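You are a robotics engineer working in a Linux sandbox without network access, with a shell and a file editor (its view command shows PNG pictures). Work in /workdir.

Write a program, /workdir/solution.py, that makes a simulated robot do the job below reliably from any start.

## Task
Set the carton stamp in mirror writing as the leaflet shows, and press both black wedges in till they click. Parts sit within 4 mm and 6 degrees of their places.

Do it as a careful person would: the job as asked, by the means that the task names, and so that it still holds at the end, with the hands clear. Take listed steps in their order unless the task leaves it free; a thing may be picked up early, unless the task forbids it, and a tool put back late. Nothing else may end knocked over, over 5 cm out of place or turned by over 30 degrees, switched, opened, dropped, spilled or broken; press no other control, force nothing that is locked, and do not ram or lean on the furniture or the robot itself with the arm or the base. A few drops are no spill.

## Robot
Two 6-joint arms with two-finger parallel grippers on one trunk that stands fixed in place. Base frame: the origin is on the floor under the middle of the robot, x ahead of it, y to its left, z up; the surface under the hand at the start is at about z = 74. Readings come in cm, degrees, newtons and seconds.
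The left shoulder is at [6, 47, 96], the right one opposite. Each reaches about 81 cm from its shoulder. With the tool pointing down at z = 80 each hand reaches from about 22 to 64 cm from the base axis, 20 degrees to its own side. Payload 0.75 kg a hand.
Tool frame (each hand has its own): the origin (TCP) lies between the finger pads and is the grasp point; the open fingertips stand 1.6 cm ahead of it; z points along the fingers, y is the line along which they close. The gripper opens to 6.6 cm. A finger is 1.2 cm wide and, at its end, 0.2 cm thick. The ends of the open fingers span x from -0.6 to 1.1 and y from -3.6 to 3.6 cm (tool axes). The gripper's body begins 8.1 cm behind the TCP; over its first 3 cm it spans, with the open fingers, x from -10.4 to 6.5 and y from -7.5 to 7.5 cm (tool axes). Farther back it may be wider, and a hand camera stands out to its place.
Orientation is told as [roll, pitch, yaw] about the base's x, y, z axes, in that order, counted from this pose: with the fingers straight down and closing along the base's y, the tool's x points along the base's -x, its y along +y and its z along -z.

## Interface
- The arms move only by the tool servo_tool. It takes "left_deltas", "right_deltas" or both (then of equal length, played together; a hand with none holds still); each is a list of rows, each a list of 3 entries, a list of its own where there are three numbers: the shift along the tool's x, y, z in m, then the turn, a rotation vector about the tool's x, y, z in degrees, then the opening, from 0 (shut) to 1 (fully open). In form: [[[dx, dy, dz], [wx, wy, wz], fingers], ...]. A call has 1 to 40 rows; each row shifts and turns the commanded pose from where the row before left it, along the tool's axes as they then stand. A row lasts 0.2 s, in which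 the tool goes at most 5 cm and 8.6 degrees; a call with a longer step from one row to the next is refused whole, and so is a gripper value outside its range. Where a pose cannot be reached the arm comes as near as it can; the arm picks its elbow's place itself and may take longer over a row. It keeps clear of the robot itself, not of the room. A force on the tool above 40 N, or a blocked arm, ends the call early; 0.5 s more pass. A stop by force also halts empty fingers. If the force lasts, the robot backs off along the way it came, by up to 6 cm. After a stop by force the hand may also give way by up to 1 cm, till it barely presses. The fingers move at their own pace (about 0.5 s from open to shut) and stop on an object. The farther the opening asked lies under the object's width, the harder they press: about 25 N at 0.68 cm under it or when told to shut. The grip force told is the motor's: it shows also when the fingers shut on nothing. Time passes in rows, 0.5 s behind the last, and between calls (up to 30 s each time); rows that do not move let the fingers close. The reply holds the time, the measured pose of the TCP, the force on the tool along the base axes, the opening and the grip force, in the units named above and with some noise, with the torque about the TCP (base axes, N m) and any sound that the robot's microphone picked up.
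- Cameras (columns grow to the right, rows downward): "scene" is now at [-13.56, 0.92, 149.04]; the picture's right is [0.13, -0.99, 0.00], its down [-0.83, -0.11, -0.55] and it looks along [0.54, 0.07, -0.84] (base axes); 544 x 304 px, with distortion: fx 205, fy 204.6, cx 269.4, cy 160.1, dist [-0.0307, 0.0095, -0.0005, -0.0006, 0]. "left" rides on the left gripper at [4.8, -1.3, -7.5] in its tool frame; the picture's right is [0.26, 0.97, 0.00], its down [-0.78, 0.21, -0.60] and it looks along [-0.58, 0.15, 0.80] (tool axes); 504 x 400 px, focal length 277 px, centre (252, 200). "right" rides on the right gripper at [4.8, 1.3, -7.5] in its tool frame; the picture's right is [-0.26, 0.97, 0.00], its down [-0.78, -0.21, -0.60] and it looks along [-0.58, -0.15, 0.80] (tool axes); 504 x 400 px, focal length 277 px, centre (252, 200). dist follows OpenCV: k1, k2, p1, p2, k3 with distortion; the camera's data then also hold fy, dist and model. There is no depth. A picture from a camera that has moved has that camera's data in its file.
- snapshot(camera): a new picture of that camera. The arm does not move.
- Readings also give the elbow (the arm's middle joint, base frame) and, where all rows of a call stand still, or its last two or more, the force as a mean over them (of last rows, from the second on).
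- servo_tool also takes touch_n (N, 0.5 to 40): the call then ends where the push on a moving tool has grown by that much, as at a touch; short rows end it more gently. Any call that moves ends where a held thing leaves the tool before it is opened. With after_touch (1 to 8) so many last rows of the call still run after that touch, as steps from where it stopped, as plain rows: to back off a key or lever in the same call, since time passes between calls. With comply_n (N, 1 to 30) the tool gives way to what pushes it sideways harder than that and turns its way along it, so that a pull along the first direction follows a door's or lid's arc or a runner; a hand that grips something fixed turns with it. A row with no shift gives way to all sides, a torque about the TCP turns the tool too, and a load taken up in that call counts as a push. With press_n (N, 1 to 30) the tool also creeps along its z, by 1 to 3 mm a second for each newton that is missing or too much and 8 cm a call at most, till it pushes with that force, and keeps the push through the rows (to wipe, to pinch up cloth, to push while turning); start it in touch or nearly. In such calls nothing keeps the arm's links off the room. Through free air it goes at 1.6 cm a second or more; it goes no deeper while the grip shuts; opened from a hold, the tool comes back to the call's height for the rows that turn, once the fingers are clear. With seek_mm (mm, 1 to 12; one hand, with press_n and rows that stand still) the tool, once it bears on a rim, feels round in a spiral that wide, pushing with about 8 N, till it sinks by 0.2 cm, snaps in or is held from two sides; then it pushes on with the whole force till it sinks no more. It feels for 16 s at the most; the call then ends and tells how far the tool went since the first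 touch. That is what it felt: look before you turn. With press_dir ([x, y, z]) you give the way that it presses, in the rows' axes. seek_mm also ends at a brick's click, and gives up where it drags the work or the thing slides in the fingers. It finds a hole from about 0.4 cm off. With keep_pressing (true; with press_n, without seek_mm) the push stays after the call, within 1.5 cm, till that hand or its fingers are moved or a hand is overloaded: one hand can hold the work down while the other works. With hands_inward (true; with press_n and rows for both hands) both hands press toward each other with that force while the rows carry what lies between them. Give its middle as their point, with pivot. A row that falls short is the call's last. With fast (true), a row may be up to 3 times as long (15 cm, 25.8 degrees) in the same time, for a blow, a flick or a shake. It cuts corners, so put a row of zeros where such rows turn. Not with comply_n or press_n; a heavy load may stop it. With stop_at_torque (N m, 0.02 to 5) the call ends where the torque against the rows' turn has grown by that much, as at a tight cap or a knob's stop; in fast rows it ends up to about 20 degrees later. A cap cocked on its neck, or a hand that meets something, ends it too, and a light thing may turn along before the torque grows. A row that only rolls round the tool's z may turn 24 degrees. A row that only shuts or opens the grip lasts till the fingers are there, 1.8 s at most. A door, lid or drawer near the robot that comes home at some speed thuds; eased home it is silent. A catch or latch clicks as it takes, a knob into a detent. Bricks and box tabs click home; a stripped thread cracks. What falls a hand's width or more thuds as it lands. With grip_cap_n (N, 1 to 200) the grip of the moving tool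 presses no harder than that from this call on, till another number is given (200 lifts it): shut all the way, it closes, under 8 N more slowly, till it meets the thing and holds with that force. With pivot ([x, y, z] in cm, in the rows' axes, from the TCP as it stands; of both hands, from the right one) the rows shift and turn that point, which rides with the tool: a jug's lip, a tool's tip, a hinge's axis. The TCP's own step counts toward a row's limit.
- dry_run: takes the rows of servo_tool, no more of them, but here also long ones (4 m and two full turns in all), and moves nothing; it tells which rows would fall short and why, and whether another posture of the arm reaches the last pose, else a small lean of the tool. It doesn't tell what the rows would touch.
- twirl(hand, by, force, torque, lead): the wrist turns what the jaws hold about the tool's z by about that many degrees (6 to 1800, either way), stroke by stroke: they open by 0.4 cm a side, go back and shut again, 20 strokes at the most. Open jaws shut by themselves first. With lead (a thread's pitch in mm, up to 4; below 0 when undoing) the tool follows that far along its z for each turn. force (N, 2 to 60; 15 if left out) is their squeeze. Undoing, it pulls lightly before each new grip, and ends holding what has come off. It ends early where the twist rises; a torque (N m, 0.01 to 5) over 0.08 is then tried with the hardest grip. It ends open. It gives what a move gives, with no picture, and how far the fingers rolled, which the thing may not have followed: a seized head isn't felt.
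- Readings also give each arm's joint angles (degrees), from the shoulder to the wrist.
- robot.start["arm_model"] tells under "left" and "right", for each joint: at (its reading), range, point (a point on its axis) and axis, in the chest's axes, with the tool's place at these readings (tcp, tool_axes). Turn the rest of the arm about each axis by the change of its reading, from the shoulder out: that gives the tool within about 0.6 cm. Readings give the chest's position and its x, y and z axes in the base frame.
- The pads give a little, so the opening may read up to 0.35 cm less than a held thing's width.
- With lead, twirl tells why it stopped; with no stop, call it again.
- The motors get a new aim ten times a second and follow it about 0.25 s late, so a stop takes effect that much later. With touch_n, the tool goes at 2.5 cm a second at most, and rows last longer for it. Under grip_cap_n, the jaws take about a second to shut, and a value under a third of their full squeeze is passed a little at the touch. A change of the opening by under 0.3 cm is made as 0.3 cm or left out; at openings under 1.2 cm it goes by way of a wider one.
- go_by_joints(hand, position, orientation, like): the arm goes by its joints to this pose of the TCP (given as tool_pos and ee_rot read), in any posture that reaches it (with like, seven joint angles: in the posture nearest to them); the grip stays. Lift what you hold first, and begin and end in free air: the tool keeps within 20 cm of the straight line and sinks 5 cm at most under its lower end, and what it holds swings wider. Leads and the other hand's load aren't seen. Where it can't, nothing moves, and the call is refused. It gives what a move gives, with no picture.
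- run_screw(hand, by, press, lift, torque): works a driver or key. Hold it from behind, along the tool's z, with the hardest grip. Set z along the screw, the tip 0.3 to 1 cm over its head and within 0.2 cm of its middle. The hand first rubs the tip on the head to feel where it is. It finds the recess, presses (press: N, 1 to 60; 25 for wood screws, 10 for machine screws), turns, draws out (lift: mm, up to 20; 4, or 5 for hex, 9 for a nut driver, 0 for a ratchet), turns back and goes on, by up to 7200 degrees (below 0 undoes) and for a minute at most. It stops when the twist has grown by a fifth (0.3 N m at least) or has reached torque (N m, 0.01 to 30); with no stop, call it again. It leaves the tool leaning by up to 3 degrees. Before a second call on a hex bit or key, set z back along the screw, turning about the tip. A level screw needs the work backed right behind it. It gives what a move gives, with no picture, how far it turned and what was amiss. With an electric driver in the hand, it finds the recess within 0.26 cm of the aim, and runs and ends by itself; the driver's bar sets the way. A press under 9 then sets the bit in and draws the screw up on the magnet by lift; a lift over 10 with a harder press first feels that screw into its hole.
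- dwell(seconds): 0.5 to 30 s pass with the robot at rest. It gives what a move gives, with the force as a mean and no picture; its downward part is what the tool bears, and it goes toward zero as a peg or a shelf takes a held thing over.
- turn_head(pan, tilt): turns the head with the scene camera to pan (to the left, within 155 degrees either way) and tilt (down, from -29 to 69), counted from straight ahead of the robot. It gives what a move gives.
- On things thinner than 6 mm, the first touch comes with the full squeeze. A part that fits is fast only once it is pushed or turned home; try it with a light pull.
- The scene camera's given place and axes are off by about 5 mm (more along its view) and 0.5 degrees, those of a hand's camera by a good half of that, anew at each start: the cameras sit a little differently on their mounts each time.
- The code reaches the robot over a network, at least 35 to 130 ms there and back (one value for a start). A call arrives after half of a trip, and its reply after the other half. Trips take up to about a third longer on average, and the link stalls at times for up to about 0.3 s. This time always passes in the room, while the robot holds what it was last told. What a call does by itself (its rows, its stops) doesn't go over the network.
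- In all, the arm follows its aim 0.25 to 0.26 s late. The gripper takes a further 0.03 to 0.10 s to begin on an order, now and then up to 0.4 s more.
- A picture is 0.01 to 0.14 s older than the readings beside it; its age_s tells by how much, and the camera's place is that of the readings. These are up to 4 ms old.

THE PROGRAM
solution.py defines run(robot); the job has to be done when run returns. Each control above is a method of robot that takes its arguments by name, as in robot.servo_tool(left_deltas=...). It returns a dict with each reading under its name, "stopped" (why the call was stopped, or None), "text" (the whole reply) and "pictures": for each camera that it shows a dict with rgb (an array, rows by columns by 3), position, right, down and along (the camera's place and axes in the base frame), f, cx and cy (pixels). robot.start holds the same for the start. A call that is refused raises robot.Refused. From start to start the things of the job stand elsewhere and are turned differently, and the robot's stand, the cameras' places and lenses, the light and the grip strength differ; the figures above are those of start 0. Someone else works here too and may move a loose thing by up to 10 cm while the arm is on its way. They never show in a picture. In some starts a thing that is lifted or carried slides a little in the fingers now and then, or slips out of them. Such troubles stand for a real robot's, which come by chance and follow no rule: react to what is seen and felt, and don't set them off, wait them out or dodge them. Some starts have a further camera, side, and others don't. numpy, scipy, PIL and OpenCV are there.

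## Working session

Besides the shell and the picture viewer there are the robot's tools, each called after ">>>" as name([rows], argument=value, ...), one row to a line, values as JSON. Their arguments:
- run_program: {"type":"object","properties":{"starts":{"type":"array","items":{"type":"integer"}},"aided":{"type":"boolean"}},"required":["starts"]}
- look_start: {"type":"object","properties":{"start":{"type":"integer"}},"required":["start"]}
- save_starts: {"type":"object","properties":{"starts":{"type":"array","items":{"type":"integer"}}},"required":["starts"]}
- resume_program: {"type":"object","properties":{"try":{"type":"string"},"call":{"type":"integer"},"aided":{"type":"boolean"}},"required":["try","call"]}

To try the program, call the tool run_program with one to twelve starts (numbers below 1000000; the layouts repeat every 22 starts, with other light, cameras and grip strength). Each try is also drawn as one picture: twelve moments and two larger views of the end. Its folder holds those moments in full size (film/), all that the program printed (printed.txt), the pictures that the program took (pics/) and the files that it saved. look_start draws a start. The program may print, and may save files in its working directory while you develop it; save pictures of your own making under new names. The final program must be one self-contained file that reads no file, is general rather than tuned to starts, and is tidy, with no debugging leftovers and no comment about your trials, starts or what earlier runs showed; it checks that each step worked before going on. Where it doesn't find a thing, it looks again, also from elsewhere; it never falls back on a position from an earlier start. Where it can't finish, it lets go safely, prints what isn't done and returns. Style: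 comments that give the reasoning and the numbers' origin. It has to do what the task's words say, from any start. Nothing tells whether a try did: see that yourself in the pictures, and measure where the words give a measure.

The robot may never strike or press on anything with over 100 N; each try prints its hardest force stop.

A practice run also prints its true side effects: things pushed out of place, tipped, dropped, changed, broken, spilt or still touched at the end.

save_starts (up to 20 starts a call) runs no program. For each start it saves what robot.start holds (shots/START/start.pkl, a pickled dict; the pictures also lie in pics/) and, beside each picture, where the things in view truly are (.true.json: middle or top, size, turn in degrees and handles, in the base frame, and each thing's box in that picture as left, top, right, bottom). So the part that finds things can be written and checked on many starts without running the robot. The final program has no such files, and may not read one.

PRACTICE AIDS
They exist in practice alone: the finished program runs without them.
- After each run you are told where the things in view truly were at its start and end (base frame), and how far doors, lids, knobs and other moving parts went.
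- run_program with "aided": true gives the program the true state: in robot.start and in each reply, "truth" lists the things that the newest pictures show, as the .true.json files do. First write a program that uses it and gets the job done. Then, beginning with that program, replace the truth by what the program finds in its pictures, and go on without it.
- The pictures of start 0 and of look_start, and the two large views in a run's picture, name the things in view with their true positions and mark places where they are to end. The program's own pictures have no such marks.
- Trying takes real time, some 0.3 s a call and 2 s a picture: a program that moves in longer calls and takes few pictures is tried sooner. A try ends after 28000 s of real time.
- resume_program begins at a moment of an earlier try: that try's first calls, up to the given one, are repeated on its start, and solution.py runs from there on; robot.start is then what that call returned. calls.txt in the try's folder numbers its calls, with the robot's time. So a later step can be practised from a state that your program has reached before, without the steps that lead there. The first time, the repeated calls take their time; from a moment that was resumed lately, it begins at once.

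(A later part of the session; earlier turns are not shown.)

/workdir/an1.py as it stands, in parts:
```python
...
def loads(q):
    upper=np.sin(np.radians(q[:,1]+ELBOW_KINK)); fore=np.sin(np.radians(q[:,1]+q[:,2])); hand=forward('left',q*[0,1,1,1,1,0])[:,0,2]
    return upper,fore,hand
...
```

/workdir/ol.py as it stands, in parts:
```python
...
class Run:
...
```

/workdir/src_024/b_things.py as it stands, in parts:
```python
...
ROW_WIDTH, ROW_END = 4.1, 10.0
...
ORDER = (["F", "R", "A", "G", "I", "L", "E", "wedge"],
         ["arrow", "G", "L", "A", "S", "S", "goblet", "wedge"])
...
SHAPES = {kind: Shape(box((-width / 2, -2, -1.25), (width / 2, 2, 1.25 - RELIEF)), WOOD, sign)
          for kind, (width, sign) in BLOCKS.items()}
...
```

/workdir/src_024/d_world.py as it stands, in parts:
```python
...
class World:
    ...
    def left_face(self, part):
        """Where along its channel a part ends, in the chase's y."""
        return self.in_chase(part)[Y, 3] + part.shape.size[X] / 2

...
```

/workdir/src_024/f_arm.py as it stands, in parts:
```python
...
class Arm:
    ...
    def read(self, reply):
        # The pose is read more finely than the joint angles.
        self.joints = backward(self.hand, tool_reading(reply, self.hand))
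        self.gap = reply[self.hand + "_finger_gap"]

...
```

>>> run_program(starts=[1001,9,2003,2004,2005,2006,2007,2008,2009,2010,2020,2021], aided=true)

```text
start 1001: the program ran to its end; ended at 871 s after 427 calls; force stops 0; side effects: none; picture: runs/030_start1001/film.png
truly, at the start (base frame, cm): letter f block middle [30.1, 24.6, 75.2], turned -75.0 degrees; letter r block middle [62.9, 28.0, 75.2], turned 69.0 degrees; letter a block middle [60.7, -29.4, 75.2], turned 101.0 degrees; letter g block middle [45.4, -28.0, 75.2], turned -53.0 degrees; letter i block middle [66.5, 8.9, 75.2], turned 7.0 degrees; letter l block middle [43.5, 26.0, 75.2], turned 51.0 degrees; letter e block middle [42.2, -2.7, 75.2], turned -121.0 degrees; arrow block middle [67.0, -14.4, 75.2], turned -167.0 degrees; letter g block middle [55.1, 16.0, 75.2], turned -147.0 degrees; letter l block middle [53.0, 26.5, 75.2], turned -12.0 degrees; letter a block middle [33.8, -5.1, 75.2], turned -119.0 degrees; letter s block middle [48.2, 33.8, 75.2], turned -66.0 degrees; letter s block middle [43.8, -18.2, 75.2], turned -9.0 degrees; goblet block middle [66.4, -23.7, 75.2], turned 92.0 degrees; locking wedge middle [41.4, -42.1, 75.1], turned 33.0 degrees; locking wedge middle [35.2, 6.1, 75.1], turned -71.0 degrees
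truly, at the end (base frame, cm): letter f block middle [57.3, -13.8, 76.6], turned -90.0 degrees; letter r block middle [57.3, -11.2, 76.6], turned -90.0 degrees; letter a block middle [50.7, -6.4, 76.6], turned -90.0 degrees; letter g block middle [50.7, -11.7, 76.6], turned -90.0 degrees; letter i block middle [57.3, -2.9, 76.6], turned 90.0 degrees; letter l block middle [50.7, -9.1, 76.6], turned -90.0 degrees; letter e block middle [57.3, 1.3, 76.6], turned -90.0 degrees; arrow block middle [50.7, -14.1, 76.6], turned -90.0 degrees; letter g block middle [57.3, -5.1, 76.6], turned -90.0 degrees; letter l block middle [57.3, -1.1, 76.6], turned -90.0 degrees; letter a block middle [57.3, -8.2, 76.6], turned -90.0 degrees; letter s block middle [50.7, -3.4, 76.6], turned -90.0 degrees; letter s block middle [50.7, -0.7, 76.6], turned -90.0 degrees; goblet block middle [50.7, 1.6, 76.6], turned -90.0 degrees; locking wedge middle [50.7, 3.9, 77.0], turned 90.0 degrees; locking wedge middle [57.3, 3.9, 77.0], turned 89.0 degrees
faults 1 ["the 'R' of the far row is over 4 mm off its place"]
calls 427 looks 94 t 871.1 cpu 59 MB 375

start 9: the program ran to its end; ended at 1083 s after 506 calls; force stops 0; side effects: none; picture: runs/030_start9/film.png
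truly, at the start (base frame, cm): letter f block middle [45.7, 24.1, 75.2], turned -130.0 degrees; letter r block middle [52.7, 28.1, 75.2], turned 138.0 degrees; letter a block middle [69.2, -15.4, 75.2], turned -160.0 degrees; letter g block middle [63.3, -22.0, 75.2], turned 36.0 degrees; letter i block middle [43.2, 12.9, 75.2], turned 90.0 degrees; letter l block middle [34.2, -0.5, 75.2], turned 157.0 degrees; letter e block middle [55.9, -35.7, 75.2], turned 122.0 degrees; arrow block middle [39.8, 2.1, 75.2], turned -2.0 degrees; letter g block middle [52.1, 14.5, 75.2], turned 14.0 degrees; letter l block middle [57.6, 21.9, 75.2], turned 90.0 degrees; letter a block middle [37.5, -28.8, 75.2], turned -39.0 degrees; letter s block middle [68.2, -8.3, 75.2], turned -165.0 degrees; letter s block middle [55.6, -27.4, 75.2], turned 85.0 degrees; goblet block middle [37.3, -6.9, 75.2], turned 160.0 degrees; locking wedge middle [46.2, -51.6, 75.1], turned 76.0 degrees; locking wedge middle [33.2, -14.2, 75.1], turned 16.0 degrees
truly, at the end (base frame, cm): letter f block middle [57.3, -13.8, 76.6], turned -90.0 degrees; letter r block middle [57.3, -11.2, 76.6], turned -90.0 degrees; letter a block middle [50.7, -6.4, 76.6], turned -90.0 degrees; letter g block middle [50.7, -11.7, 76.6], turned -90.0 degrees; letter i block middle [57.3, -2.9, 76.6], turned 90.0 degrees; letter l block middle [57.3, -1.1, 76.6], turned -90.0 degrees; letter e block middle [57.3, 1.3, 76.6], turned -90.0 degrees; arrow block middle [50.7, -14.1, 76.6], turned -90.0 degrees; letter g block middle [57.3, -5.1, 76.6], turned -90.0 degrees; letter l block middle [50.7, -9.1, 76.6], turned -90.0 degrees; letter a block middle [57.3, -8.2, 76.6], turned -90.0 degrees; letter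 s block middle [50.7, -3.4, 76.6], turned 90.0 degrees; letter s block middle [50.7, -0.7, 76.6], turned -90.0 degrees; goblet block middle [50.7, 1.6, 76.6], turned -90.0 degrees; locking wedge middle [57.3, 3.9, 77.0], turned 90.0 degrees; locking wedge middle [50.7, 3.9, 77.0], turned 90.0 degrees
faults 0 []
calls 506 looks 111 t 1083.0 cpu 75 MB 383

start 2003: the program ran to its end; ended at 906 s after 444 calls; force stops 0; side effects: none; picture: runs/030_start2003/film.png
truly, at the start (base frame, cm): letter f block middle [61.4, 22.1, 75.2], turned 79.0 degrees; letter r block middle [65.4, 43.6, 75.2], turned -83.0 degrees; letter a block middle [52.5, -24.5, 75.2], turned -12.0 degrees; letter g block middle [30.6, 13.7, 75.2], turned 125.0 degrees; letter i block middle [68.6, 11.4, 75.2], turned 167.0 degrees; letter l block middle [40.3, 9.7, 75.2], turned 27.0 degrees; letter e block middle [63.9, -21.1, 75.2], turned -180.0 degrees; arrow block middle [64.5, -7.8, 75.2], turned 176.0 degrees; letter g block middle [24.1, 12.5, 75.2], turned -115.0 degrees; letter l block middle [38.6, 33.9, 75.2], turned 66.0 degrees; letter a block middle [41.2, 2.2, 75.2], turned 89.0 degrees; letter s block middle [48.1, 26.8, 75.2], turned -86.0 degrees; letter s block middle [39.0, -15.7, 75.2], turned -104.0 degrees; goblet block middle [71.1, -20.5, 75.2], turned -109.0 degrees; locking wedge middle [48.8, -16.7, 75.1], turned 157.0 degrees; locking wedge middle [53.5, -31.4, 75.1], turned 61.0 degrees
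truly, at the end (base frame, cm): letter f block middle [57.3, -3.8, 76.6], turned -90.0 degrees; letter r block middle [57.3, -1.2, 76.6], turned -90.0 degrees; letter a block middle [50.7, 3.6, 76.6], turned -90.0 degrees; letter g block middle [57.3, 4.9, 76.6], turned -90.0 degrees; letter i block middle [57.3, 7.1, 76.6], turned 90.0 degrees; letter l block middle [50.7, 0.9, 76.6], turned -90.0 degrees; letter e block middle [57.3, 11.3, 76.6], turned -90.0 degrees; arrow block middle [50.7, -4.1, 76.6], turned -90.0 degrees; letter g block middle [50.7, -1.7, 76.6], turned -90.0 degrees; letter l block middle [57.3, 8.9, 76.6], turned -90.0 degrees; letter a block middle [57.3, 1.8, 76.6], turned -90.0 degrees; letter s block middle [50.7, 6.6, 76.6], turned 90.0 degrees; letter s block middle [50.7, 9.3, 76.6], turned 90.0 degrees; goblet block middle [50.7, 11.6, 76.6], turned -90.0 degrees; locking wedge middle [57.3, 13.9, 77.0], turned 91.0 degrees; locking wedge middle [50.7, 13.9, 77.0], turned 90.0 degrees
faults 0 []
calls 444 looks 100 t 905.9 cpu 62 MB 273

start 2004: the program ran to its end; ended at 843 s after 404 calls; force stops 0; side effects: none; picture: runs/030_start2004/film.png
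truly, at the start (base frame, cm): letter f block middle [43.3, 32.1, 75.2], turned 167.0 degrees; letter r block middle [48.4, 50.8, 75.2], turned -178.0 degrees; letter a block middle [51.8, -18.2, 75.2], turned 99.0 degrees; letter g block middle [41.4, -34.8, 75.2], turned 31.0 degrees; letter i block middle [66.4, 17.7, 75.2], turned -39.0 degrees; letter l block middle [37.4, 32.0, 75.2], turned -134.0 degrees; letter e block middle [36.4, -22.1, 75.2], turned -177.0 degrees; arrow block middle [49.5, 39.5, 75.2], turned -28.0 degrees; letter g block middle [52.7, 26.1, 75.2], turned 103.0 degrees; letter l block middle [66.0, 34.3, 75.2], turned -153.0 degrees; letter a block middle [40.5, -5.4, 75.2], turned -162.0 degrees; letter s block middle [43.1, 20.4, 75.2], turned 176.0 degrees; letter s block middle [27.2, -24.1, 75.2], turned -162.0 degrees; goblet block middle [61.8, -11.5, 75.2], turned 37.0 degrees; locking wedge middle [31.5, -4.7, 75.1], turned 164.0 degrees; locking wedge middle [64.8, -29.7, 75.1], turned -46.0 degrees
truly, at the end (base frame, cm): letter f block middle [57.3, -3.8, 76.6], turned -90.0 degrees; letter r block middle [57.3, -1.2, 76.6], turned -90.0 degrees; letter a block middle [50.7, 3.6, 76.6], turned -90.0 degrees; letter g block middle [50.7, -1.7, 76.6], turned -90.0 degrees; letter i block middle [57.3, 7.1, 76.6], turned -90.0 degrees; letter l block middle [50.7, 0.9, 76.6], turned -90.0 degrees; letter e block middle [57.3, 11.3, 76.6], turned -90.0 degrees; arrow block middle [50.7, -4.1, 76.6], turned -90.0 degrees; letter g block middle [57.3, 4.9, 76.6], turned -90.0 degrees; letter l block middle [57.3, 8.9, 76.6], turned -90.0 degrees; letter a block middle [57.3, 1.8, 76.6], turned -90.0 degrees; letter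 s block middle [50.7, 6.6, 76.6], turned 90.0 degrees; letter s block middle [50.7, 9.3, 76.6], turned -90.0 degrees; goblet block middle [50.7, 11.6, 76.6], turned -90.0 degrees; locking wedge middle [57.3, 13.9, 77.0], turned 90.0 degrees; locking wedge middle [50.7, 13.9, 77.0], turned 90.0 degrees
faults 0 []
calls 404 looks 91 t 843.2 cpu 54 MB 273

start 2005: the program ran to its end; ended at 799 s after 407 calls; force stops 0; side effects: none; picture: runs/030_start2005/film.png
truly, at the start (base frame, cm): letter r block middle [55.2, 33.5, 75.2], turned 106.0 degrees; letter a block middle [48.5, -22.5, 75.2], turned -81.0 degrees; letter g block middle [41.4, -34.9, 75.2], turned 16.0 degrees; letter i block middle [59.7, 19.3, 75.2], turned 101.0 degrees; letter l block middle [37.0, -9.6, 75.2], turned 96.0 degrees; letter e block middle [37.2, -1.9, 75.2], turned 119.0 degrees; arrow block middle [35.3, 21.4, 75.2], turned -9.0 degrees; letter g block middle [54.3, 14.4, 75.2], turned -63.0 degrees; letter l block middle [36.4, 10.6, 75.2], turned -57.0 degrees; letter a block middle [58.7, -36.0, 75.2], turned -120.0 degrees; letter s block middle [45.4, 18.1, 75.2], turned -6.0 degrees; letter s block middle [61.0, -29.7, 75.2], turned -71.0 degrees; locking wedge middle [39.5, -44.3, 75.1], turned 98.0 degrees; locking wedge middle [67.1, -16.3, 75.1], turned 113.0 degrees; stamp chase middle [54.0, -5.0, 75.2], turned -90.0 degrees
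truly, at the end (base frame, cm): letter f block middle [57.3, -13.8, 76.6], turned -90.0 degrees; letter r block middle [57.3, -11.2, 76.6], turned -90.0 degrees; letter a block middle [57.3, -8.2, 76.6], turned -90.0 degrees; letter g block middle [50.7, -11.7, 76.6], turned -90.0 degrees; letter i block middle [57.3, -2.9, 76.6], turned 90.0 degrees; letter l block middle [50.7, -9.1, 76.6], turned -90.0 degrees; letter e block middle [57.3, 1.3, 76.6], turned -90.0 degrees; arrow block middle [50.7, -14.1, 76.6], turned -90.0 degrees; letter g block middle [57.3, -5.1, 76.6], turned -90.0 degrees; letter l block middle [57.3, -1.1, 76.6], turned -90.0 degrees; letter a block middle [50.7, -6.4, 76.6], turned -90.0 degrees; letter s block middle [50.7, -3.4, 76.6], turned -90.0 degrees; letter s block middle [50.7, -0.7, 76.6], turned -90.0 degrees; goblet block middle [50.7, 1.6, 76.6], turned -90.0 degrees; locking wedge middle [57.3, 3.9, 77.0], turned -90.0 degrees; locking wedge middle [50.7, 3.9, 77.0], turned 91.0 degrees
faults 0 []
calls 407 looks 91 t 798.7 cpu 58 MB 273

start 2006: the program ran to its end; ended at 813 s after 388 calls; force stops 0; side effects: none; picture: runs/030_start2006/film.png
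truly, at the start (base frame, cm): letter f block middle [67.2, 34.7, 75.2], turned -105.0 degrees; letter r block middle [50.3, 29.0, 75.2], turned -165.0 degrees; letter a block middle [67.2, -10.5, 75.2], turned -169.0 degrees; letter g block middle [40.6, -30.3, 75.2], turned -63.0 degrees; letter i block middle [37.8, 45.0, 75.2], turned 46.0 degrees; letter l block middle [31.3, 17.6, 75.2], turned -11.0 degrees; letter e block middle [41.8, -7.1, 75.2], turned 165.0 degrees; arrow block middle [40.5, 10.4, 75.2], turned -37.0 degrees; letter g block middle [28.6, 27.8, 75.2], turned -60.0 degrees; letter l block middle [47.8, 22.9, 75.2], turned 113.0 degrees; letter a block middle [52.9, -12.1, 75.2], turned -23.0 degrees; letter s block middle [54.8, 35.8, 75.2], turned 166.0 degrees; letter s block middle [65.7, -20.8, 75.2], turned 180.0 degrees; goblet block middle [58.6, -31.6, 75.2], turned -50.0 degrees; locking wedge middle [32.0, 2.2, 75.1], turned 49.0 degrees; locking wedge middle [45.6, -13.2, 75.1], turned -166.0 degrees
truly, at the end (base frame, cm): letter f block middle [57.3, -3.8, 76.6], turned -90.0 degrees; letter r block middle [57.3, -1.2, 76.6], turned -90.0 degrees; letter a block middle [50.7, 3.6, 76.6], turned -90.0 degrees; letter g block middle [50.7, -1.7, 76.6], turned -90.0 degrees; letter i block middle [57.3, 7.1, 76.6], turned -90.0 degrees; letter l block middle [57.3, 8.9, 76.6], turned -90.0 degrees; letter e block middle [57.3, 11.3, 76.6], turned -90.0 degrees; arrow block middle [50.7, -4.1, 76.6], turned -90.0 degrees; letter g block middle [57.3, 4.9, 76.6], turned -90.0 degrees; letter l block middle [50.7, 0.9, 76.6], turned -90.0 degrees; letter a block middle [57.3, 1.8, 76.6], turned -90.0 degrees; letter s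 block middle [50.7, 6.6, 76.6], turned -90.0 degrees; letter s block middle [50.7, 9.3, 76.6], turned 90.0 degrees; goblet block middle [50.7, 11.6, 76.6], turned -90.0 degrees; locking wedge middle [57.3, 13.9, 77.0], turned 91.0 degrees; locking wedge middle [50.7, 13.9, 77.0], turned 90.0 degrees
faults 0 []
calls 388 looks 88 t 813.2 cpu 55 MB 376

start 2007: the program ran to its end; ended at 941 s after 462 calls; force stops 0; side effects: none; picture: runs/030_start2007/film.png
truly, at the start (base frame, cm): letter f block middle [50.2, 35.7, 75.2], turned 42.0 degrees; letter r block middle [46.4, 44.3, 75.2], turned 107.0 degrees; letter a block middle [47.0, -26.1, 75.2], turned 38.0 degrees; letter g block middle [39.0, -16.3, 75.2], turned -9.0 degrees; letter i block middle [31.9, 19.0, 75.2], turned 59.0 degrees; letter l block middle [64.8, 21.4, 75.2], turned 161.0 degrees; letter e block middle [54.8, -15.2, 75.2], turned -53.0 degrees; arrow block middle [33.0, -0.3, 75.2], turned 17.0 degrees; letter g block middle [54.5, 23.3, 75.2], turned 38.0 degrees; letter l block middle [70.4, 41.1, 75.2], turned -77.0 degrees; letter a block middle [41.1, -0.4, 75.2], turned 108.0 degrees; letter s block middle [25.0, 33.8, 75.2], turned -146.0 degrees; letter s block middle [44.8, -37.1, 75.2], turned -59.0 degrees; goblet block middle [64.8, -13.2, 75.2], turned 67.0 degrees; locking wedge middle [61.5, -28.0, 75.1], turned 40.0 degrees; locking wedge middle [44.0, 20.7, 75.1], turned 139.0 degrees
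truly, at the end (base frame, cm): letter f block middle [57.3, -3.8, 76.6], turned -90.0 degrees; letter r block middle [57.3, -1.2, 76.6], turned -90.0 degrees; letter a block middle [50.7, 3.6, 76.6], turned -90.0 degrees; letter g block middle [50.7, -1.7, 76.6], turned -90.0 degrees; letter i block middle [57.3, 7.1, 76.6], turned -90.0 degrees; letter l block middle [57.3, 8.9, 76.6], turned -90.0 degrees; letter e block middle [57.3, 11.3, 76.6], turned -90.0 degrees; arrow block middle [50.7, -4.1, 76.6], turned -90.0 degrees; letter g block middle [57.3, 4.9, 76.6], turned -90.0 degrees; letter l block middle [50.7, 0.9, 76.6], turned -90.0 degrees; letter a block middle [57.3, 1.8, 76.6], turned -90.0 degrees; letter s block middle [50.7, 9.3, 76.6], turned 90.0 degrees; letter s block middle [50.7, 6.6, 76.6], turned -90.0 degrees; goblet block middle [50.7, 11.6, 76.6], turned -90.0 degrees; locking wedge middle [57.3, 13.9, 77.0], turned 90.0 degrees; locking wedge middle [50.7, 13.9, 77.0], turned 90.0 degrees
faults 0 []
calls 462 looks 109 t 941.1 cpu 66 MB 273

start 2008: the program ran to its end; ended at 836 s after 422 calls; force stops 0; side effects: none; picture: runs/030_start2008/film.png
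truly, at the start (base frame, cm): letter f block middle [57.8, 25.6, 75.2], turned 175.0 degrees; letter r block middle [46.0, 12.1, 75.2], turned 6.0 degrees; letter a block middle [46.1, -24.5, 75.2], turned 6.0 degrees; letter g block middle [50.9, -30.5, 75.2], turned -98.0 degrees; letter i block middle [31.7, 2.8, 75.2], turned 39.0 degrees; letter l block middle [23.4, 18.9, 75.2], turned 30.0 degrees; letter e block middle [38.6, -9.9, 75.2], turned -108.0 degrees; arrow block middle [68.4, 25.2, 75.2], turned 160.0 degrees; letter g block middle [53.7, 17.9, 75.2], turned 123.0 degrees; letter l block middle [43.5, 26.9, 75.2], turned -101.0 degrees; letter a block middle [38.0, -22.2, 75.2], turned 148.0 degrees; letter s block middle [50.0, 40.0, 75.2], turned 148.0 degrees; letter s block middle [40.2, -0.6, 75.2], turned 111.0 degrees; goblet block middle [26.9, -33.5, 75.2], turned -18.0 degrees; locking wedge middle [58.1, -23.6, 75.1], turned -65.0 degrees; locking wedge middle [29.8, -4.3, 75.1], turned -70.0 degrees
truly, at the end (base frame, cm): letter f block middle [57.3, -13.8, 76.6], turned -90.0 degrees; letter r block middle [57.3, -11.2, 76.6], turned -90.0 degrees; letter a block middle [50.7, -6.4, 76.6], turned -90.0 degrees; letter g block middle [57.3, -5.1, 76.6], turned -90.0 degrees; letter i block middle [57.3, -2.9, 76.6], turned -90.0 degrees; letter l block middle [50.7, -9.1, 76.6], turned -90.0 degrees; letter e block middle [57.3, 1.3, 76.6], turned -90.0 degrees; arrow block middle [50.7, -14.1, 76.6], turned -90.0 degrees; letter g block middle [50.7, -11.7, 76.6], turned -90.0 degrees; letter l block middle [57.3, -1.1, 76.6], turned -90.0 degrees; letter a block middle [57.3, -8.2, 76.6], turned -90.0 degrees; letter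 s block middle [50.7, -3.4, 76.6], turned -90.0 degrees; letter s block middle [50.7, -0.7, 76.6], turned 90.0 degrees; goblet block middle [50.7, 1.6, 76.6], turned -90.0 degrees; locking wedge middle [50.7, 3.9, 77.0], turned 90.0 degrees; locking wedge middle [57.3, 3.9, 77.0], turned 90.0 degrees
faults 0 []
calls 422 looks 95 t 836.3 cpu 59 MB 273

start 2009: the program ran to its end; ended at 1002 s after 474 calls; force stops 0; side effects: none; picture: runs/030_start2009/film.png
truly, at the start (base frame, cm): letter f block middle [43.2, 20.0, 75.2], turned -55.0 degrees; letter r block middle [63.8, 42.6, 75.2], turned 98.0 degrees; letter a block middle [43.0, -7.4, 75.2], turned -41.0 degrees; letter g block middle [63.8, -13.7, 75.2], turned 74.0 degrees; letter i block middle [39.3, 32.1, 75.2], turned 98.0 degrees; letter l block middle [46.6, 27.7, 75.2], turned 39.0 degrees; letter e block middle [64.4, -29.7, 75.2], turned -40.0 degrees; arrow block middle [52.4, 23.3, 75.2], turned -178.0 degrees; letter g block middle [33.5, 15.6, 75.2], turned -126.0 degrees; letter l block middle [23.3, 24.5, 75.2], turned -162.0 degrees; letter a block middle [53.2, -19.3, 75.2], turned 125.0 degrees; letter s block middle [55.1, 35.3, 75.2], turned 69.0 degrees; letter s block middle [36.0, -11.0, 75.2], turned 7.0 degrees; goblet block middle [54.6, -30.1, 75.2], turned 15.0 degrees; locking wedge middle [43.2, -32.4, 75.1], turned 87.0 degrees; locking wedge middle [43.2, -17.2, 75.1], turned -11.0 degrees
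truly, at the end (base frame, cm): letter f block middle [57.3, -3.8, 76.6], turned -90.0 degrees; letter r block middle [57.3, -1.2, 76.6], turned -90.0 degrees; letter a block middle [57.3, 1.8, 76.6], turned -90.0 degrees; letter g block middle [50.7, -1.7, 76.6], turned -90.0 degrees; letter i block middle [57.3, 7.1, 76.6], turned -90.0 degrees; letter l block middle [57.3, 8.9, 76.6], turned -90.0 degrees; letter e block middle [57.3, 11.3, 76.6], turned -90.0 degrees; arrow block middle [50.7, -4.1, 76.6], turned -90.0 degrees; letter g block middle [57.3, 4.9, 76.6], turned -90.0 degrees; letter l block middle [50.7, 0.9, 76.6], turned -90.0 degrees; letter a block middle [50.7, 3.6, 76.6], turned -90.0 degrees; letter s block middle [50.7, 9.3, 76.6], turned -90.0 degrees; letter s block middle [50.7, 6.6, 76.6], turned 90.0 degrees; goblet block middle [50.7, 11.6, 76.6], turned -90.0 degrees; locking wedge middle [57.3, 13.9, 77.0], turned -91.0 degrees; locking wedge middle [50.7, 13.9, 77.0], turned 90.0 degrees
faults 2 ["the 'arrow' of the near row is over 4 mm off its place", "the 'G' of the near row is over 4 mm off its place"]
calls 474 looks 108 t 1001.9 cpu 69 MB 377

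start 2010: the program ran to its end; ended at 866 s after 406 calls; force stops 0; side effects: none; picture: runs/030_start2010/film.png
truly, at the start (base frame, cm): letter f block middle [50.4, 23.7, 75.2], turned -170.0 degrees; letter r block middle [36.7, 11.6, 75.2], turned -103.0 degrees; letter a block middle [26.5, -26.6, 75.2], turned -77.0 degrees; letter g block middle [54.3, -15.5, 75.2], turned 97.0 degrees; letter i block middle [40.2, 27.4, 75.2], turned -100.0 degrees; letter l block middle [28.5, 26.7, 75.2], turned 167.0 degrees; letter e block middle [61.4, -15.1, 75.2], turned 109.0 degrees; arrow block middle [66.0, 17.6, 75.2], turned -87.0 degrees; letter g block middle [57.0, 35.8, 75.2], turned 147.0 degrees; letter l block middle [50.0, 32.2, 75.2], turned 122.0 degrees; letter a block middle [37.8, -2.6, 75.2], turned -159.0 degrees; letter s block middle [67.3, 8.6, 75.2], turned -165.0 degrees; letter s block middle [50.0, -22.6, 75.2], turned -21.0 degrees; goblet block middle [49.4, -38.9, 75.2], turned -135.0 degrees; locking wedge middle [67.2, -6.9, 75.1], turned 161.0 degrees; locking wedge middle [60.1, -35.7, 75.1], turned 24.0 degrees
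truly, at the end (base frame, cm): letter f block middle [57.3, -3.8, 76.6], turned -90.0 degrees; letter r block middle [57.3, -1.2, 76.6], turned -90.0 degrees; letter a block middle [50.7, 3.6, 76.6], turned -90.0 degrees; letter g block middle [50.7, -1.7, 76.6], turned -90.0 degrees; letter i block middle [57.3, 7.1, 76.6], turned 90.0 degrees; letter l block middle [50.7, 0.9, 76.6], turned -90.0 degrees; letter e block middle [57.3, 11.3, 76.6], turned -90.0 degrees; arrow block middle [50.7, -4.1, 76.6], turned -90.0 degrees; letter g block middle [57.3, 4.9, 76.6], turned -90.0 degrees; letter l block middle [57.3, 8.9, 76.6], turned -90.0 degrees; letter a block middle [57.3, 1.8, 76.6], turned -90.0 degrees; letter s block middle [50.7, 9.3, 76.6], turned -90.0 degrees; letter s block middle [50.7, 6.6, 76.6], turned -90.0 degrees; goblet block middle [50.7, 11.6, 76.6], turned -90.0 degrees; locking wedge middle [50.7, 13.9, 77.0], turned 90.0 degrees; locking wedge middle [57.3, 13.9, 77.0], turned 90.0 degrees
faults 0 []
calls 406 looks 91 t 866.4 cpu 58 MB 273

start 2020: the program ran to its end; ended at 891 s after 431 calls; force stops 0; side effects: none; picture: runs/030_start2020/film.png
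truly, at the start (base frame, cm): letter f block middle [55.7, 11.7, 75.2], turned 157.0 degrees; letter r block middle [35.9, 24.7, 75.2], turned 178.0 degrees; letter a block middle [35.6, -23.7, 75.2], turned 103.0 degrees; letter g block middle [46.2, -42.6, 75.2], turned -111.0 degrees; letter i block middle [62.2, 26.2, 75.2], turned 5.0 degrees; letter l block middle [38.5, -1.7, 75.2], turned 2.0 degrees; letter e block middle [67.8, -16.3, 75.2], turned 148.0 degrees; arrow block middle [37.4, 17.3, 75.2], turned 150.0 degrees; letter g block middle [38.0, -17.1, 75.2], turned 16.0 degrees; letter l block middle [44.4, 25.0, 75.2], turned -4.0 degrees; letter a block middle [44.6, -27.4, 75.2], turned -155.0 degrees; letter s block middle [39.6, 41.0, 75.2], turned 93.0 degrees; letter s block middle [42.0, -35.3, 75.2], turned 163.0 degrees; goblet block middle [60.5, -23.8, 75.2], turned 174.0 degrees; locking wedge middle [63.9, -43.8, 75.1], turned 45.0 degrees; locking wedge middle [53.1, -34.8, 75.1], turned -59.0 degrees
truly, at the end (base frame, cm): letter f block middle [57.3, -13.8, 76.6], turned -90.0 degrees; letter r block middle [57.3, -11.2, 76.6], turned -90.0 degrees; letter a block middle [57.3, -8.2, 76.6], turned -90.0 degrees; letter g block middle [57.3, -5.1, 76.6], turned -90.0 degrees; letter i block middle [57.3, -2.9, 76.6], turned 90.0 degrees; letter l block middle [50.7, -9.1, 76.6], turned -90.0 degrees; letter e block middle [57.3, 1.3, 76.6], turned -90.0 degrees; arrow block middle [50.7, -14.1, 76.6], turned -90.0 degrees; letter g block middle [50.7, -11.7, 76.6], turned -90.0 degrees; letter l block middle [57.3, -1.1, 76.6], turned -90.0 degrees; letter a block middle [50.7, -6.4, 76.6], turned -90.0 degrees; letter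 s block middle [50.7, -3.4, 76.6], turned -90.0 degrees; letter s block middle [50.7, -0.7, 76.6], turned -90.0 degrees; goblet block middle [50.7, 1.6, 76.6], turned -90.0 degrees; locking wedge middle [57.3, 3.9, 77.0], turned -91.0 degrees; locking wedge middle [50.7, 3.9, 77.0], turned 90.0 degrees
faults 0 []
calls 431 looks 94 t 890.8 cpu 58 MB 273

start 2021: the program ran to its end; ended at 909 s after 447 calls; force stops 0; side effects: none; picture: runs/030_start2021/film.png
truly, at the start (base frame, cm): letter f block middle [50.9, 35.4, 75.2], turned -153.0 degrees; letter r block middle [38.6, 9.2, 75.2], turned 174.0 degrees; letter a block middle [41.3, -30.2, 75.2], turned -54.0 degrees; letter g block middle [29.9, -18.5, 75.2], turned -2.0 degrees; letter i block middle [63.6, 17.0, 75.2], turned -78.0 degrees; letter l block middle [44.6, 34.7, 75.2], turned 16.0 degrees; letter e block middle [63.3, -35.1, 75.2], turned -125.0 degrees; arrow block middle [66.5, -16.5, 75.2], turned -98.0 degrees; letter g block middle [49.6, 10.5, 75.2], turned -23.0 degrees; letter l block middle [57.4, 18.4, 75.2], turned 121.0 degrees; letter a block middle [52.9, -28.8, 75.2], turned -27.0 degrees; letter s block middle [49.8, 20.8, 75.2], turned -45.0 degrees; letter s block middle [48.2, -43.1, 75.2], turned -19.0 degrees; goblet block middle [40.5, -9.2, 75.2], turned -43.0 degrees; locking wedge middle [49.4, -21.6, 75.1], turned 19.0 degrees; locking wedge middle [40.4, -45.1, 75.1], turned -42.0 degrees
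truly, at the end (base frame, cm): letter f block middle [57.3, -13.8, 76.6], turned -90.0 degrees; letter r block middle [57.3, -11.2, 76.6], turned -90.0 degrees; letter a block middle [57.3, -8.2, 76.6], turned -90.0 degrees; letter g block middle [50.7, -11.7, 76.6], turned -90.0 degrees; letter i block middle [57.3, -2.9, 76.6], turned -90.0 degrees; letter l block middle [57.3, -1.1, 76.6], turned -90.0 degrees; letter e block middle [57.3, 1.3, 76.6], turned -90.0 degrees; arrow block middle [50.7, -14.1, 76.6], turned -90.0 degrees; letter g block middle [57.3, -5.1, 76.6], turned -90.0 degrees; letter l block middle [50.7, -9.1, 76.6], turned -90.0 degrees; letter a block middle [50.7, -6.4, 76.6], turned -90.0 degrees; letter s block middle [50.7, -3.4, 76.6], turned -90.0 degrees; letter s block middle [50.7, -0.7, 76.6], turned 90.0 degrees; goblet block middle [50.7, 1.6, 76.6], turned -90.0 degrees; locking wedge middle [50.7, 3.9, 77.0], turned 90.0 degrees; locking wedge middle [57.3, 3.9, 77.0], turned -91.0 degrees
faults 0 []
calls 447 looks 100 t 908.6 cpu 65 MB 273
```

```bash
cd /workdir && for s in 1001 9 2003 2004 2005 2006 2007 2008 2009 2010 2020 2021; do python lg.py 030_start$s | cut -c1-200; done; cat lg.py; cat dv.py
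```

```text
030_start1001 loads 3222222222222222
3 ORIENT [ 0.08 -0.36] <survey > +6
3 off chase[-1. -1.9 0. ] arrow[-1.1 -2.1 0. ] S[-1.3 -1.8 0. ] G[-0.6 -1.9 0. ] 2.0s <survey >
10 FORGET G [54.51 14.14 75.25] <survey >
114 askew I sk30
152 lower 4 [-0.04 -0.15 0.02] <load L>
177 FORGET G [ 45.59 -28.48 75.25] <pick wedge>
177 off R[ 0.3 -2.5 -0. ] <pick wedge>
224 lower 4 [-0.1 -0.18 0.16] <load arrow>
257 lower 5 [-0.05 -0.33 0.04] <load G>
322 lower 4 [-0.1 -0.02 0.02] <load S>
030_start9 loads 22222222222222222
6 ORIENT [1.42 0.38] <survey >
6 FORGET S [67.19 -9.51 75.25] <survey >
19 askew S sk20
25 UPSET the part is held askew <pick S>
64 lower 4 [ 0.04 -0.2 0.04] <load R>
138 lower 4 [-0.06 -0.41 0.07] <load I>
407 lower 4 [-0.06 -0.05 0.01] <load goblet>
438 FORGET goblet [50.94 0.82 76.55] <inspect goblet>
440 ORIENT [ 0.48 -0.21] <inspect goblet>
440 RESCUE goblet [50. 3.9 77.6] sure 0.0 <inspect goblet>
030_start2003 loads 2222222222222222
6 ORIENT [-0.97 -1.06] <survey > +21
23 FORGET I [68.94 11.2 75.25] <pick I>
23 askew I sk3
54 lower 4 [-0.01 -0.19 0.03] <load F>
187 FORGET wedge [ 53.98 -31.75 75.1 ] <pick wedge>
222 askew arrow sk10
367 lower 4 [-0.09 -0.17 0.05] <load S>
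374 askew goblet sk10
030_start2004 loads 2222222222222222
6 ORIENT [ 0.92 -0.75] <survey >
33 lower 5 [-0.09 -0.01 0.05] <load F>
207 lower 4 [-0.12 -0.06 0.12] <load arrow>
030_start2005 loads 2222222222222222
6 ORIENT [-0.51 -0.79] <survey >
49 FORGET A [ 48.52 -22.44 75.25] <pick A>
106 lower 4 [ 0.01 -0.18 0.02] <load I>
124 lower 4 [-0.05 -0.01 0.12] <load L>
175 lower 5 [0.05 0.04 0.18] <load wedge>
223 STOP stopped in row 5 (left hand): the held thing left the tool; the commanded pose is now the measured on <pick G>
223 UPSET stopped in row 5 (left hand): the held thing left the tool; the commanded pose is now the measured o <pick G>
224 FORGET G [35.77 9.55 79.69] <pick G>
313 lower 4 [-0.09 -0.2 0.02] <load S>
364 askew wedge sk10
030_start2006 loads 2222222222222222
6 ORIENT [-1.25 2.21] <survey >
14 FORGET E [41.28 -7.65 75.25] <survey >
030_start2007 loads 2222222222222323
6 ORIENT [-0.63 2.34] <survey > +23
289 UPSET out of reach <set_down L>
030_start2008 loads 2222222222222222
6 ORIENT [-1.33 0.75] <survey >
42 lower 5 [-0.09 -0.12 0.15] <load F>
61 lower 4 [-0.02 -0.03 0.37] <load R>
84 FORGET A [36. 10. 75.25] <pick A>
254 lower 5 [-0.05 -0.09 0.1 ] <load G>
378 lower 5 [-0.08 -0.26 0.28] <load goblet>
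030_start2009 loads 252222232222222222
8 FORGET S [ 36.37 -10.83 75.25] <survey >
71 UPSET the part does not go into the channel <load R>
207 lower 5 [-0.18 -0.3 0.09] <load E>
234 STOP stopped in row 13 (left hand): the held thing left the tool; the commanded pose is now the measured o <load wedge>
234 UPSET stopped in row 13 (left hand): the held thing left the tool; the commanded pose is now the measured  <load wedge>
235 FORGET wedge [48.42 10.3 84.76] <load wedge>
030_start2010 loads 2222222222222222
6 ORIENT [ 1.53 -1.59] <survey > +17
19 FORGET F [51.96 23.4 75.25] <pick F>
39 FORGET R [37.94 11.32 75.25] <pick R>
225 lower 4 [-0.04 0.08 0.1 ] <load G>
244 lower 4 [-0.08 -0.08 0.12] <load L>
307 askew S sk20
362 lower 4 [-0.06 -0.24 0.08] <load goblet>
369 askew wedge sk30
030_start2020 loads 2222222222222222
6 ORIENT [-1.2 1.59] <survey >
131 lower 4 [0.07 0.1 0.05] <load I>
030_start2021 loads 2222422322222222
6 ORIENT [-0.58 0.77] <survey >
101 lower 4 [-0.06 -0.27 0.06] <load G>
170 lower 5 [-0.09 -0.22 0.03] <load E>
205 lower 5 [ 0.14 0.18 -0.06] <load wedge>
243 lower 4 [-0.13 -0.19 0.08] <load arrow>
309 FORGET A [ 52.72 -29.09 75.25] <pick A>
# lg.py rundir [from to]: anomalies, or a condensed stretch
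import sys,glob,re
d=glob.glob(f'/workdir/runs/{sys.argv[1]}')[0]; L=open(d+'/log.txt').read().split('\n')
def small(m): return '' if max(abs(float(v)) for v in m.group(2).split())<(1.0 if '*' in m.group(1) else 1.8) else m.group(0)
def clean(l):
    l=re.sub(r'\[lead [^\]]*\]','',l) if len(sys.argv)<5 else l
    if ' look ' in l: l=re.sub(r'(\w+\*?)\[([-\d\. ]+)\]',small,l)
    return re.sub(r' +',' ',l).strip()[:170]
if len(sys.argv)>2:
    print(' / '.join(clean(l).rstrip(' |') for l in L if l[:4].strip().isdigit() and int(sys.argv[2])<=int(l[:4])<=int(sys.argv[3])))
else:
    last='';out=[];seen={};loads=[]
    for l in L:
        c=clean(l); w=c.split(' ')
        if len(w)<2 or not w[0].isdigit(): continue
        if w[1] in('PICK','LOAD','SET_DOWN','BLOCK_HOME','WEDGE_HOME','INSPECT','SURVEY'):
            ctx=w[1].lower()
            if w[1]=='LOAD': loads.append(0)
            if w[1]=='PICK':
                last=w[2]
                if 'sk0' not in c: out.append(f"{w[0]} askew {last} {re.search('sk[0-9]+',c).group(0)}")
            continue
        if w[1]=='look' and ctx=='load': loads[-1]+=1
        if 'stops so far' in c or 'dev drop' in c or 'slipped out' in c or (w[1]=='lower' and int(w[2])<4) or 'snap' in c or w[1] in('TAKE','grip','RECOVER','trim','PUT_ASIDE','pick','inspect') or (w[1]=='look' and not re.search(r'\| .*\[',c)): continue
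        if w[1]=='look': c=w[0]+' off'+c.split('|')[1]
        key=re.sub(r'[-\d\. ]','',c)+ctx+last
        if key in seen: out[seen[key]]+=' +'+w[0] if out[seen[key]].count(' +')<6 else ''; continue
        seen[key]=len(out); out.append(f"{c.replace('TEXT ','')[:110]} <{ctx} {last}>")
    print(d.split('/')[-1],'loads',''.join(str(min(n,9)) for n in loads)); print('\n'.join(out))
# dv.py scale cols run:call[c],call.. ...
exec(open('/workdir/ol.py').read())
ims=[]
for a in sys.argv[3:]:
    name,ns=a.split(':'); R=Run('runs/'+name.replace('_','_start'))
    ims+=[draw(R.after(int(n.rstrip('c'))),name+' '+n,float(sys.argv[1]),n.endswith('c')) for n in ns.split(',')]
show('a',ims,int(sys.argv[2]))
```

```bash
cd /workdir && tail -12 runs/030_start1001/log.txt | cut -c1-220; tail -12 runs/030_start2009/log.txt | cut -c1-220; cat dev.py; cat t7.py; cat t13.py; cat ol.py
```

```text
 403   look l we | chase[ 0.3 -0.4  0. ] [lead 1.5 tilt 0 z1 dyaw 180] 
 403 TAKE wedge [35.9 10.  75.6] left w4.0 sk0 cost 0.2 q[ 59.  60.  51. -20.  95. -29.] goal None
 405    grip 3.89
 406 LOAD 1
 408   look l E we S go | chase[ 0.3 -0.4  0. ] 
 411    lower 3 [-0.08  0.03 -0.07]
 412   look l E we S go | chase[ 0.3 -0.4  0. ] 
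 414 WEDGE_HOME 1
 416   look l I L E we S go we | chase[ 0.3 -0.4  0. ] 
 417    grip 0.0
 422    TEXT heard: snap
 426   look l A G L E we G L A S S we | 
 451   look l we | [lead 8.9 tilt 90 z0 dyaw -180] 
 451 TAKE wedge [36.   9.7 75.1] left w4.0 sk0 cost 1.6 q[  30.   46.   96.   66.   57. -136.] goal None
 453    grip 3.89
 454 LOAD 1
 456   look l we L E S S | wedge*[-0.2  0.4 -0.2] 
 459    lower 3 [-0.04  0.14 -0.16]
 460   look l E we S go | 
 462 WEDGE_HOME 1
 464   look l I L S go we | 
 465    grip 0.0
 469    TEXT heard: snap
 473   look l R A G L we L A S S | 
exec(open('/workdir/lib0.py').read())
np.set_printoptions(precision=2,suppress=True,linewidth=160)
def camof(p):
    return np.array(p['position'],float), Rot.from_matrix(np.stack([p['right'],p['down'],p['along']],1)).as_matrix()
def proj(c,P,f=277.4):
    Q=(P-c[0])@c[1]; return Q[...,:2]/Q[...,2:]*f+[251.5,199.5]
def ortho(rgb,c,x0,x1,y0,y1,z,res):
    X,Y=np.meshgrid(np.arange(x1,x0,-res),np.arange(y1,y0,-res),indexing='ij')
    uv=proj(c,np.stack([X,Y,np.full_like(X,z)],-1)).astype('f4')
    return cv2.remap(rgb,uv[...,0],uv[...,1],cv2.INTER_CUBIC)
def save(n,rgb): cv2.imwrite('/workdir/v/'+n+'.png',np.ascontiguousarray(rgb[...,::-1]))
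# re-run looks offline:  t7.py run scale cols calls...
exec(open('/workdir/ol.py').read())
R=Run(sys.argv[1]); ims=[]
for a_ in sys.argv[4:]:
    n=int(a_.rstrip('c')); a=R.before(n); t0=time.time(); ih=a.in_hand; seen=a.look(); W=a.world
    print(n,[t.kind for t in seen],'%.1fs'%(time.time()-t0),'' if ih is None else between(ih,a.in_hand))
    ims.append(draw(a,n,float(sys.argv[2]),a_.endswith('c')))
show('a',ims,int(sys.argv[3]))
# replay looks with current code; report those where the camera (relative to chase) ends elsewhere than logged
import os
os.environ['OMP_NUM_THREADS']='1'; os.environ['OPENBLAS_NUM_THREADS']='1'
exec(open('/workdir/ol.py').read())
cv2.setNumThreads(1)
from multiprocessing import Pool
def one(name):
    R=Run('runs/'+name); out=[]; ns=sorted(R.looks)
    for i,n in enumerate(ns):
        a=R.before(n); a.world.oriented={R.looks[m]['hand'] for m in ns[:i]}; a.look(); b=pickle.loads(R.looks[n]['after'])
        d,ang=apart(inverse(a.world.chase.pose)@a.tool(),inverse(b.world.chase.pose)@b.tool())
        if d>0.1 or ang>0.5: out.append((n,round(float(d),2),round(float(ang),1)))
    return name,len(ns),out
if __name__=='__main__':
    with Pool(2) as p:
        for r in p.imap(one,sys.argv[1:]): print(*r,flush=True)
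# offline helpers
import sys, types, pickle, zlib, glob, time, json
for f in sorted(glob.glob('/workdir/src/?_*.py')): exec(compile('\n'*0+open(f).read(),f,'exec'))
_m = types.ModuleType('sol'); sys.modules['sol'] = _m
for _c in (Thing, World, Arm, Job, Move, View): setattr(_m, _c.__name__, _c)
World.strays=set(); Thing.pushes=0; Thing.awkward=None
np.set_printoptions(precision=2,suppress=True,linewidth=190)
def tname(n): return {'arrow block':'arrow','goblet block':'goblet','locking wedge':'wedge','stamp chase':'chase'}.get(n) or (n.split()[1].upper() if n.startswith('letter') else n)
class Run:
    def __init__(s,name):
        s.dir=name if '/' in name else glob.glob(f'/workdir/runs/{name}*')[0]
        s.L=pickle.loads(zlib.decompress(open(s.dir+'/log.pkl','rb').read()))
        s.calls={c[0]:c for c in s.L['calls']}; s.looks={l['n']:l for l in s.L['looks']}
        pics=sorted((f for f in glob.glob(s.dir+'/pics/*.png') if '/000_' not in f),key=lambda f:int(f.split('/')[-1].split('_')[0])); s.pics=dict(zip(sorted(s.looks)[::-1],pics[::-1]))
    def picture(s,n):
        h=s.looks[n]['hand']; return dict(s.calls[n][3]['pic'],rgb=cv2.imread(s.pics[n])[...,::-1].copy())
    def after(s,n):
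        a=pickle.loads(s.looks[n]['after']); tool=a.tool(); a.view=View(s.picture(n),tool@a.mount,a.table)
        for hull in finger_hulls(a.gap): a.view.fill(a.view.colours,carry(tool,hull),HIDDEN,2)
        if a.world.chase is not None: a.view.tell_chase(a.world.chase)
        return a
    def before(s,n):
        a=pickle.loads(s.looks[n]['before']); p=s.picture(n)
        a.robot=types.SimpleNamespace(snapshot=lambda camera:{'pictures':{camera:p}})
        f=a.world.take_in; a.world.take_in=lambda view,*r:(setattr(a,'view',view),f(view,*r))[1]; return a
    def job(s,n): return pickle.loads([m for m in s.L['marks'] if m[0]==n][-1][2])
PAL=np.array([(0,110,110),(230,190,120),(255,0,0),(140,140,140),(20,20,60),(255,255,255)],np.uint8)
def draw(a,label='',k=2,classes=False):
    view=a.view; im=cv2.resize(PAL[view.colours] if classes else (255*(view.rgb/255)**0.75).astype('u1'),None,fx=k,fy=k,interpolation=cv2.INTER_CUBIC)
    for t in a.world.things():
        P=t.shape.outline(carry(inverse(t.pose),view.eye[None])[0])[0]
        if t.kind=='chase': P=np.vstack([P,CHASE_MARKS[0]])
        for u in (view.pixels(carry(t.pose,P))+.5)*k:
            if 0<=u[0]<im.shape[1] and 0<=u[1]<im.shape[0]: im[int(u[1]),int(u[0])]=(255,0,255) if t.kind=='chase' else (0,255,0) if t.kind=='wedge' else (255,255,255) if not classes else (0,0,255)
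    im=im[::-1,::-1].copy(); cv2.putText(im,str(label),(3,14),0,0.5,(255,255,0),1); return im
def show(n,ims,c=3):
    ims=list(ims); c=min(c,len(ims)); ims+=[ims[0]*0]*(-len(ims)%c); cv2.imwrite(f'/workdir/v/{n}.png',np.vstack([np.hstack(ims[i:i+c]) for i in range(0,len(ims),c)])[...,::-1])
```

```bash
cd /workdir && python dv.py 1.5 2 030_1001:426,426c 030_2009:473,473c && cat > t17.py <<'E'
exec(open('/workdir/ol.py').read())
for name in sys.argv[1:]:
    R=Run('runs/'+name); ns=sorted(R.looks)
    print(name)
    for n in ns[-3:]:
        a=pickle.loads(R.looks[n]['after']); W=a.world
        out=[]
        for kinds,parts in zip(ORDER,W.rows):
            w=np.cumsum([SHAPES[k].size[X] for k in kinds])
            out.append(np.array([W.left_face(p)+ROW_END-x for p,x in zip(parts,w)]))
        print(n,*out)
E
python t17.py 030_start1001 030_start2009 030_start9 030_start2003
```

```text
030_start1001
412 [-0.02 -2.13 -0.08 -0.05 -0.04 -0.02  0.01  0.18] [-0.02 -0.02 -0.02 -0.03  0.   -0.01  0.  ]
416 [-0.02 -2.13 -0.08 -0.05 -0.05 -0.02  0.05  0.15] [-0.02 -0.02 -0.02 -0.03  0.    0.02  0.04  0.19]
426 [-0.   -2.11 -0.09 -0.04 -0.03 -0.02  0.06  0.34] [-0.01 -0.15 -0.13 -0.03  0.01  0.03  0.05  0.31]
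030_start2009
460 [-0.2  -0.17 -0.09 -0.07 -0.45 -0.07  0.01  0.23] [-0.47 -0.47 -0.47 -0.07 -0.05 -0.02 -0.  ]
464 [-0.2  -0.16 -0.09 -0.07 -0.01  0.02  0.02  0.23] [-0.47 -0.47 -0.47 -0.07 -0.05  0.07  0.11  0.25]
473 [-0.2  -0.19 -0.1  -0.06 -0.01 -0.02  0.02  0.36] [-0.47 -0.47 -0.15 -0.03  0.01  0.05  0.11  0.26]
030_start9
491 [-0.19 -0.13 -0.04 -0.02 -0.    0.    0.01  0.19] [-0.31 -0.04 -0.13  0.13 -0.01 -0.01  0.01]
495 [-0.19 -0.13 -0.04 -0.03 -0.05 -0.05  0.03  0.11] [-0.31 -0.05 -0.13  0.13 -0.01  0.01  0.03  0.21]
505 [-0.19 -0.13 -0.03 -0.   -0.05  0.    0.07  0.33] [-0.31 -0.05 -0.06  0.03  0.05  0.06  0.03  0.21]
030_start2003
429 [-0.19 -0.15 -0.07 -0.05 -0.1  -0.07  0.03  0.19] [-0.06 -0.06 -0.06 -0.05 -0.02 -0.    0.01]
433 [-0.19 -0.14 -0.07 -0.04 -0.1   0.01  0.07  0.19] [-0.05 -0.05 -0.05 -0.05 -0.02  0.    0.08  0.2 ]
443 [-0.18 -0.19 -0.1  -0.06 -0.09 -0.02  0.08  0.34] [-0.05 -0.21 -0.17 -0.06 -0.02  0.02  0.09  0.2 ]
```

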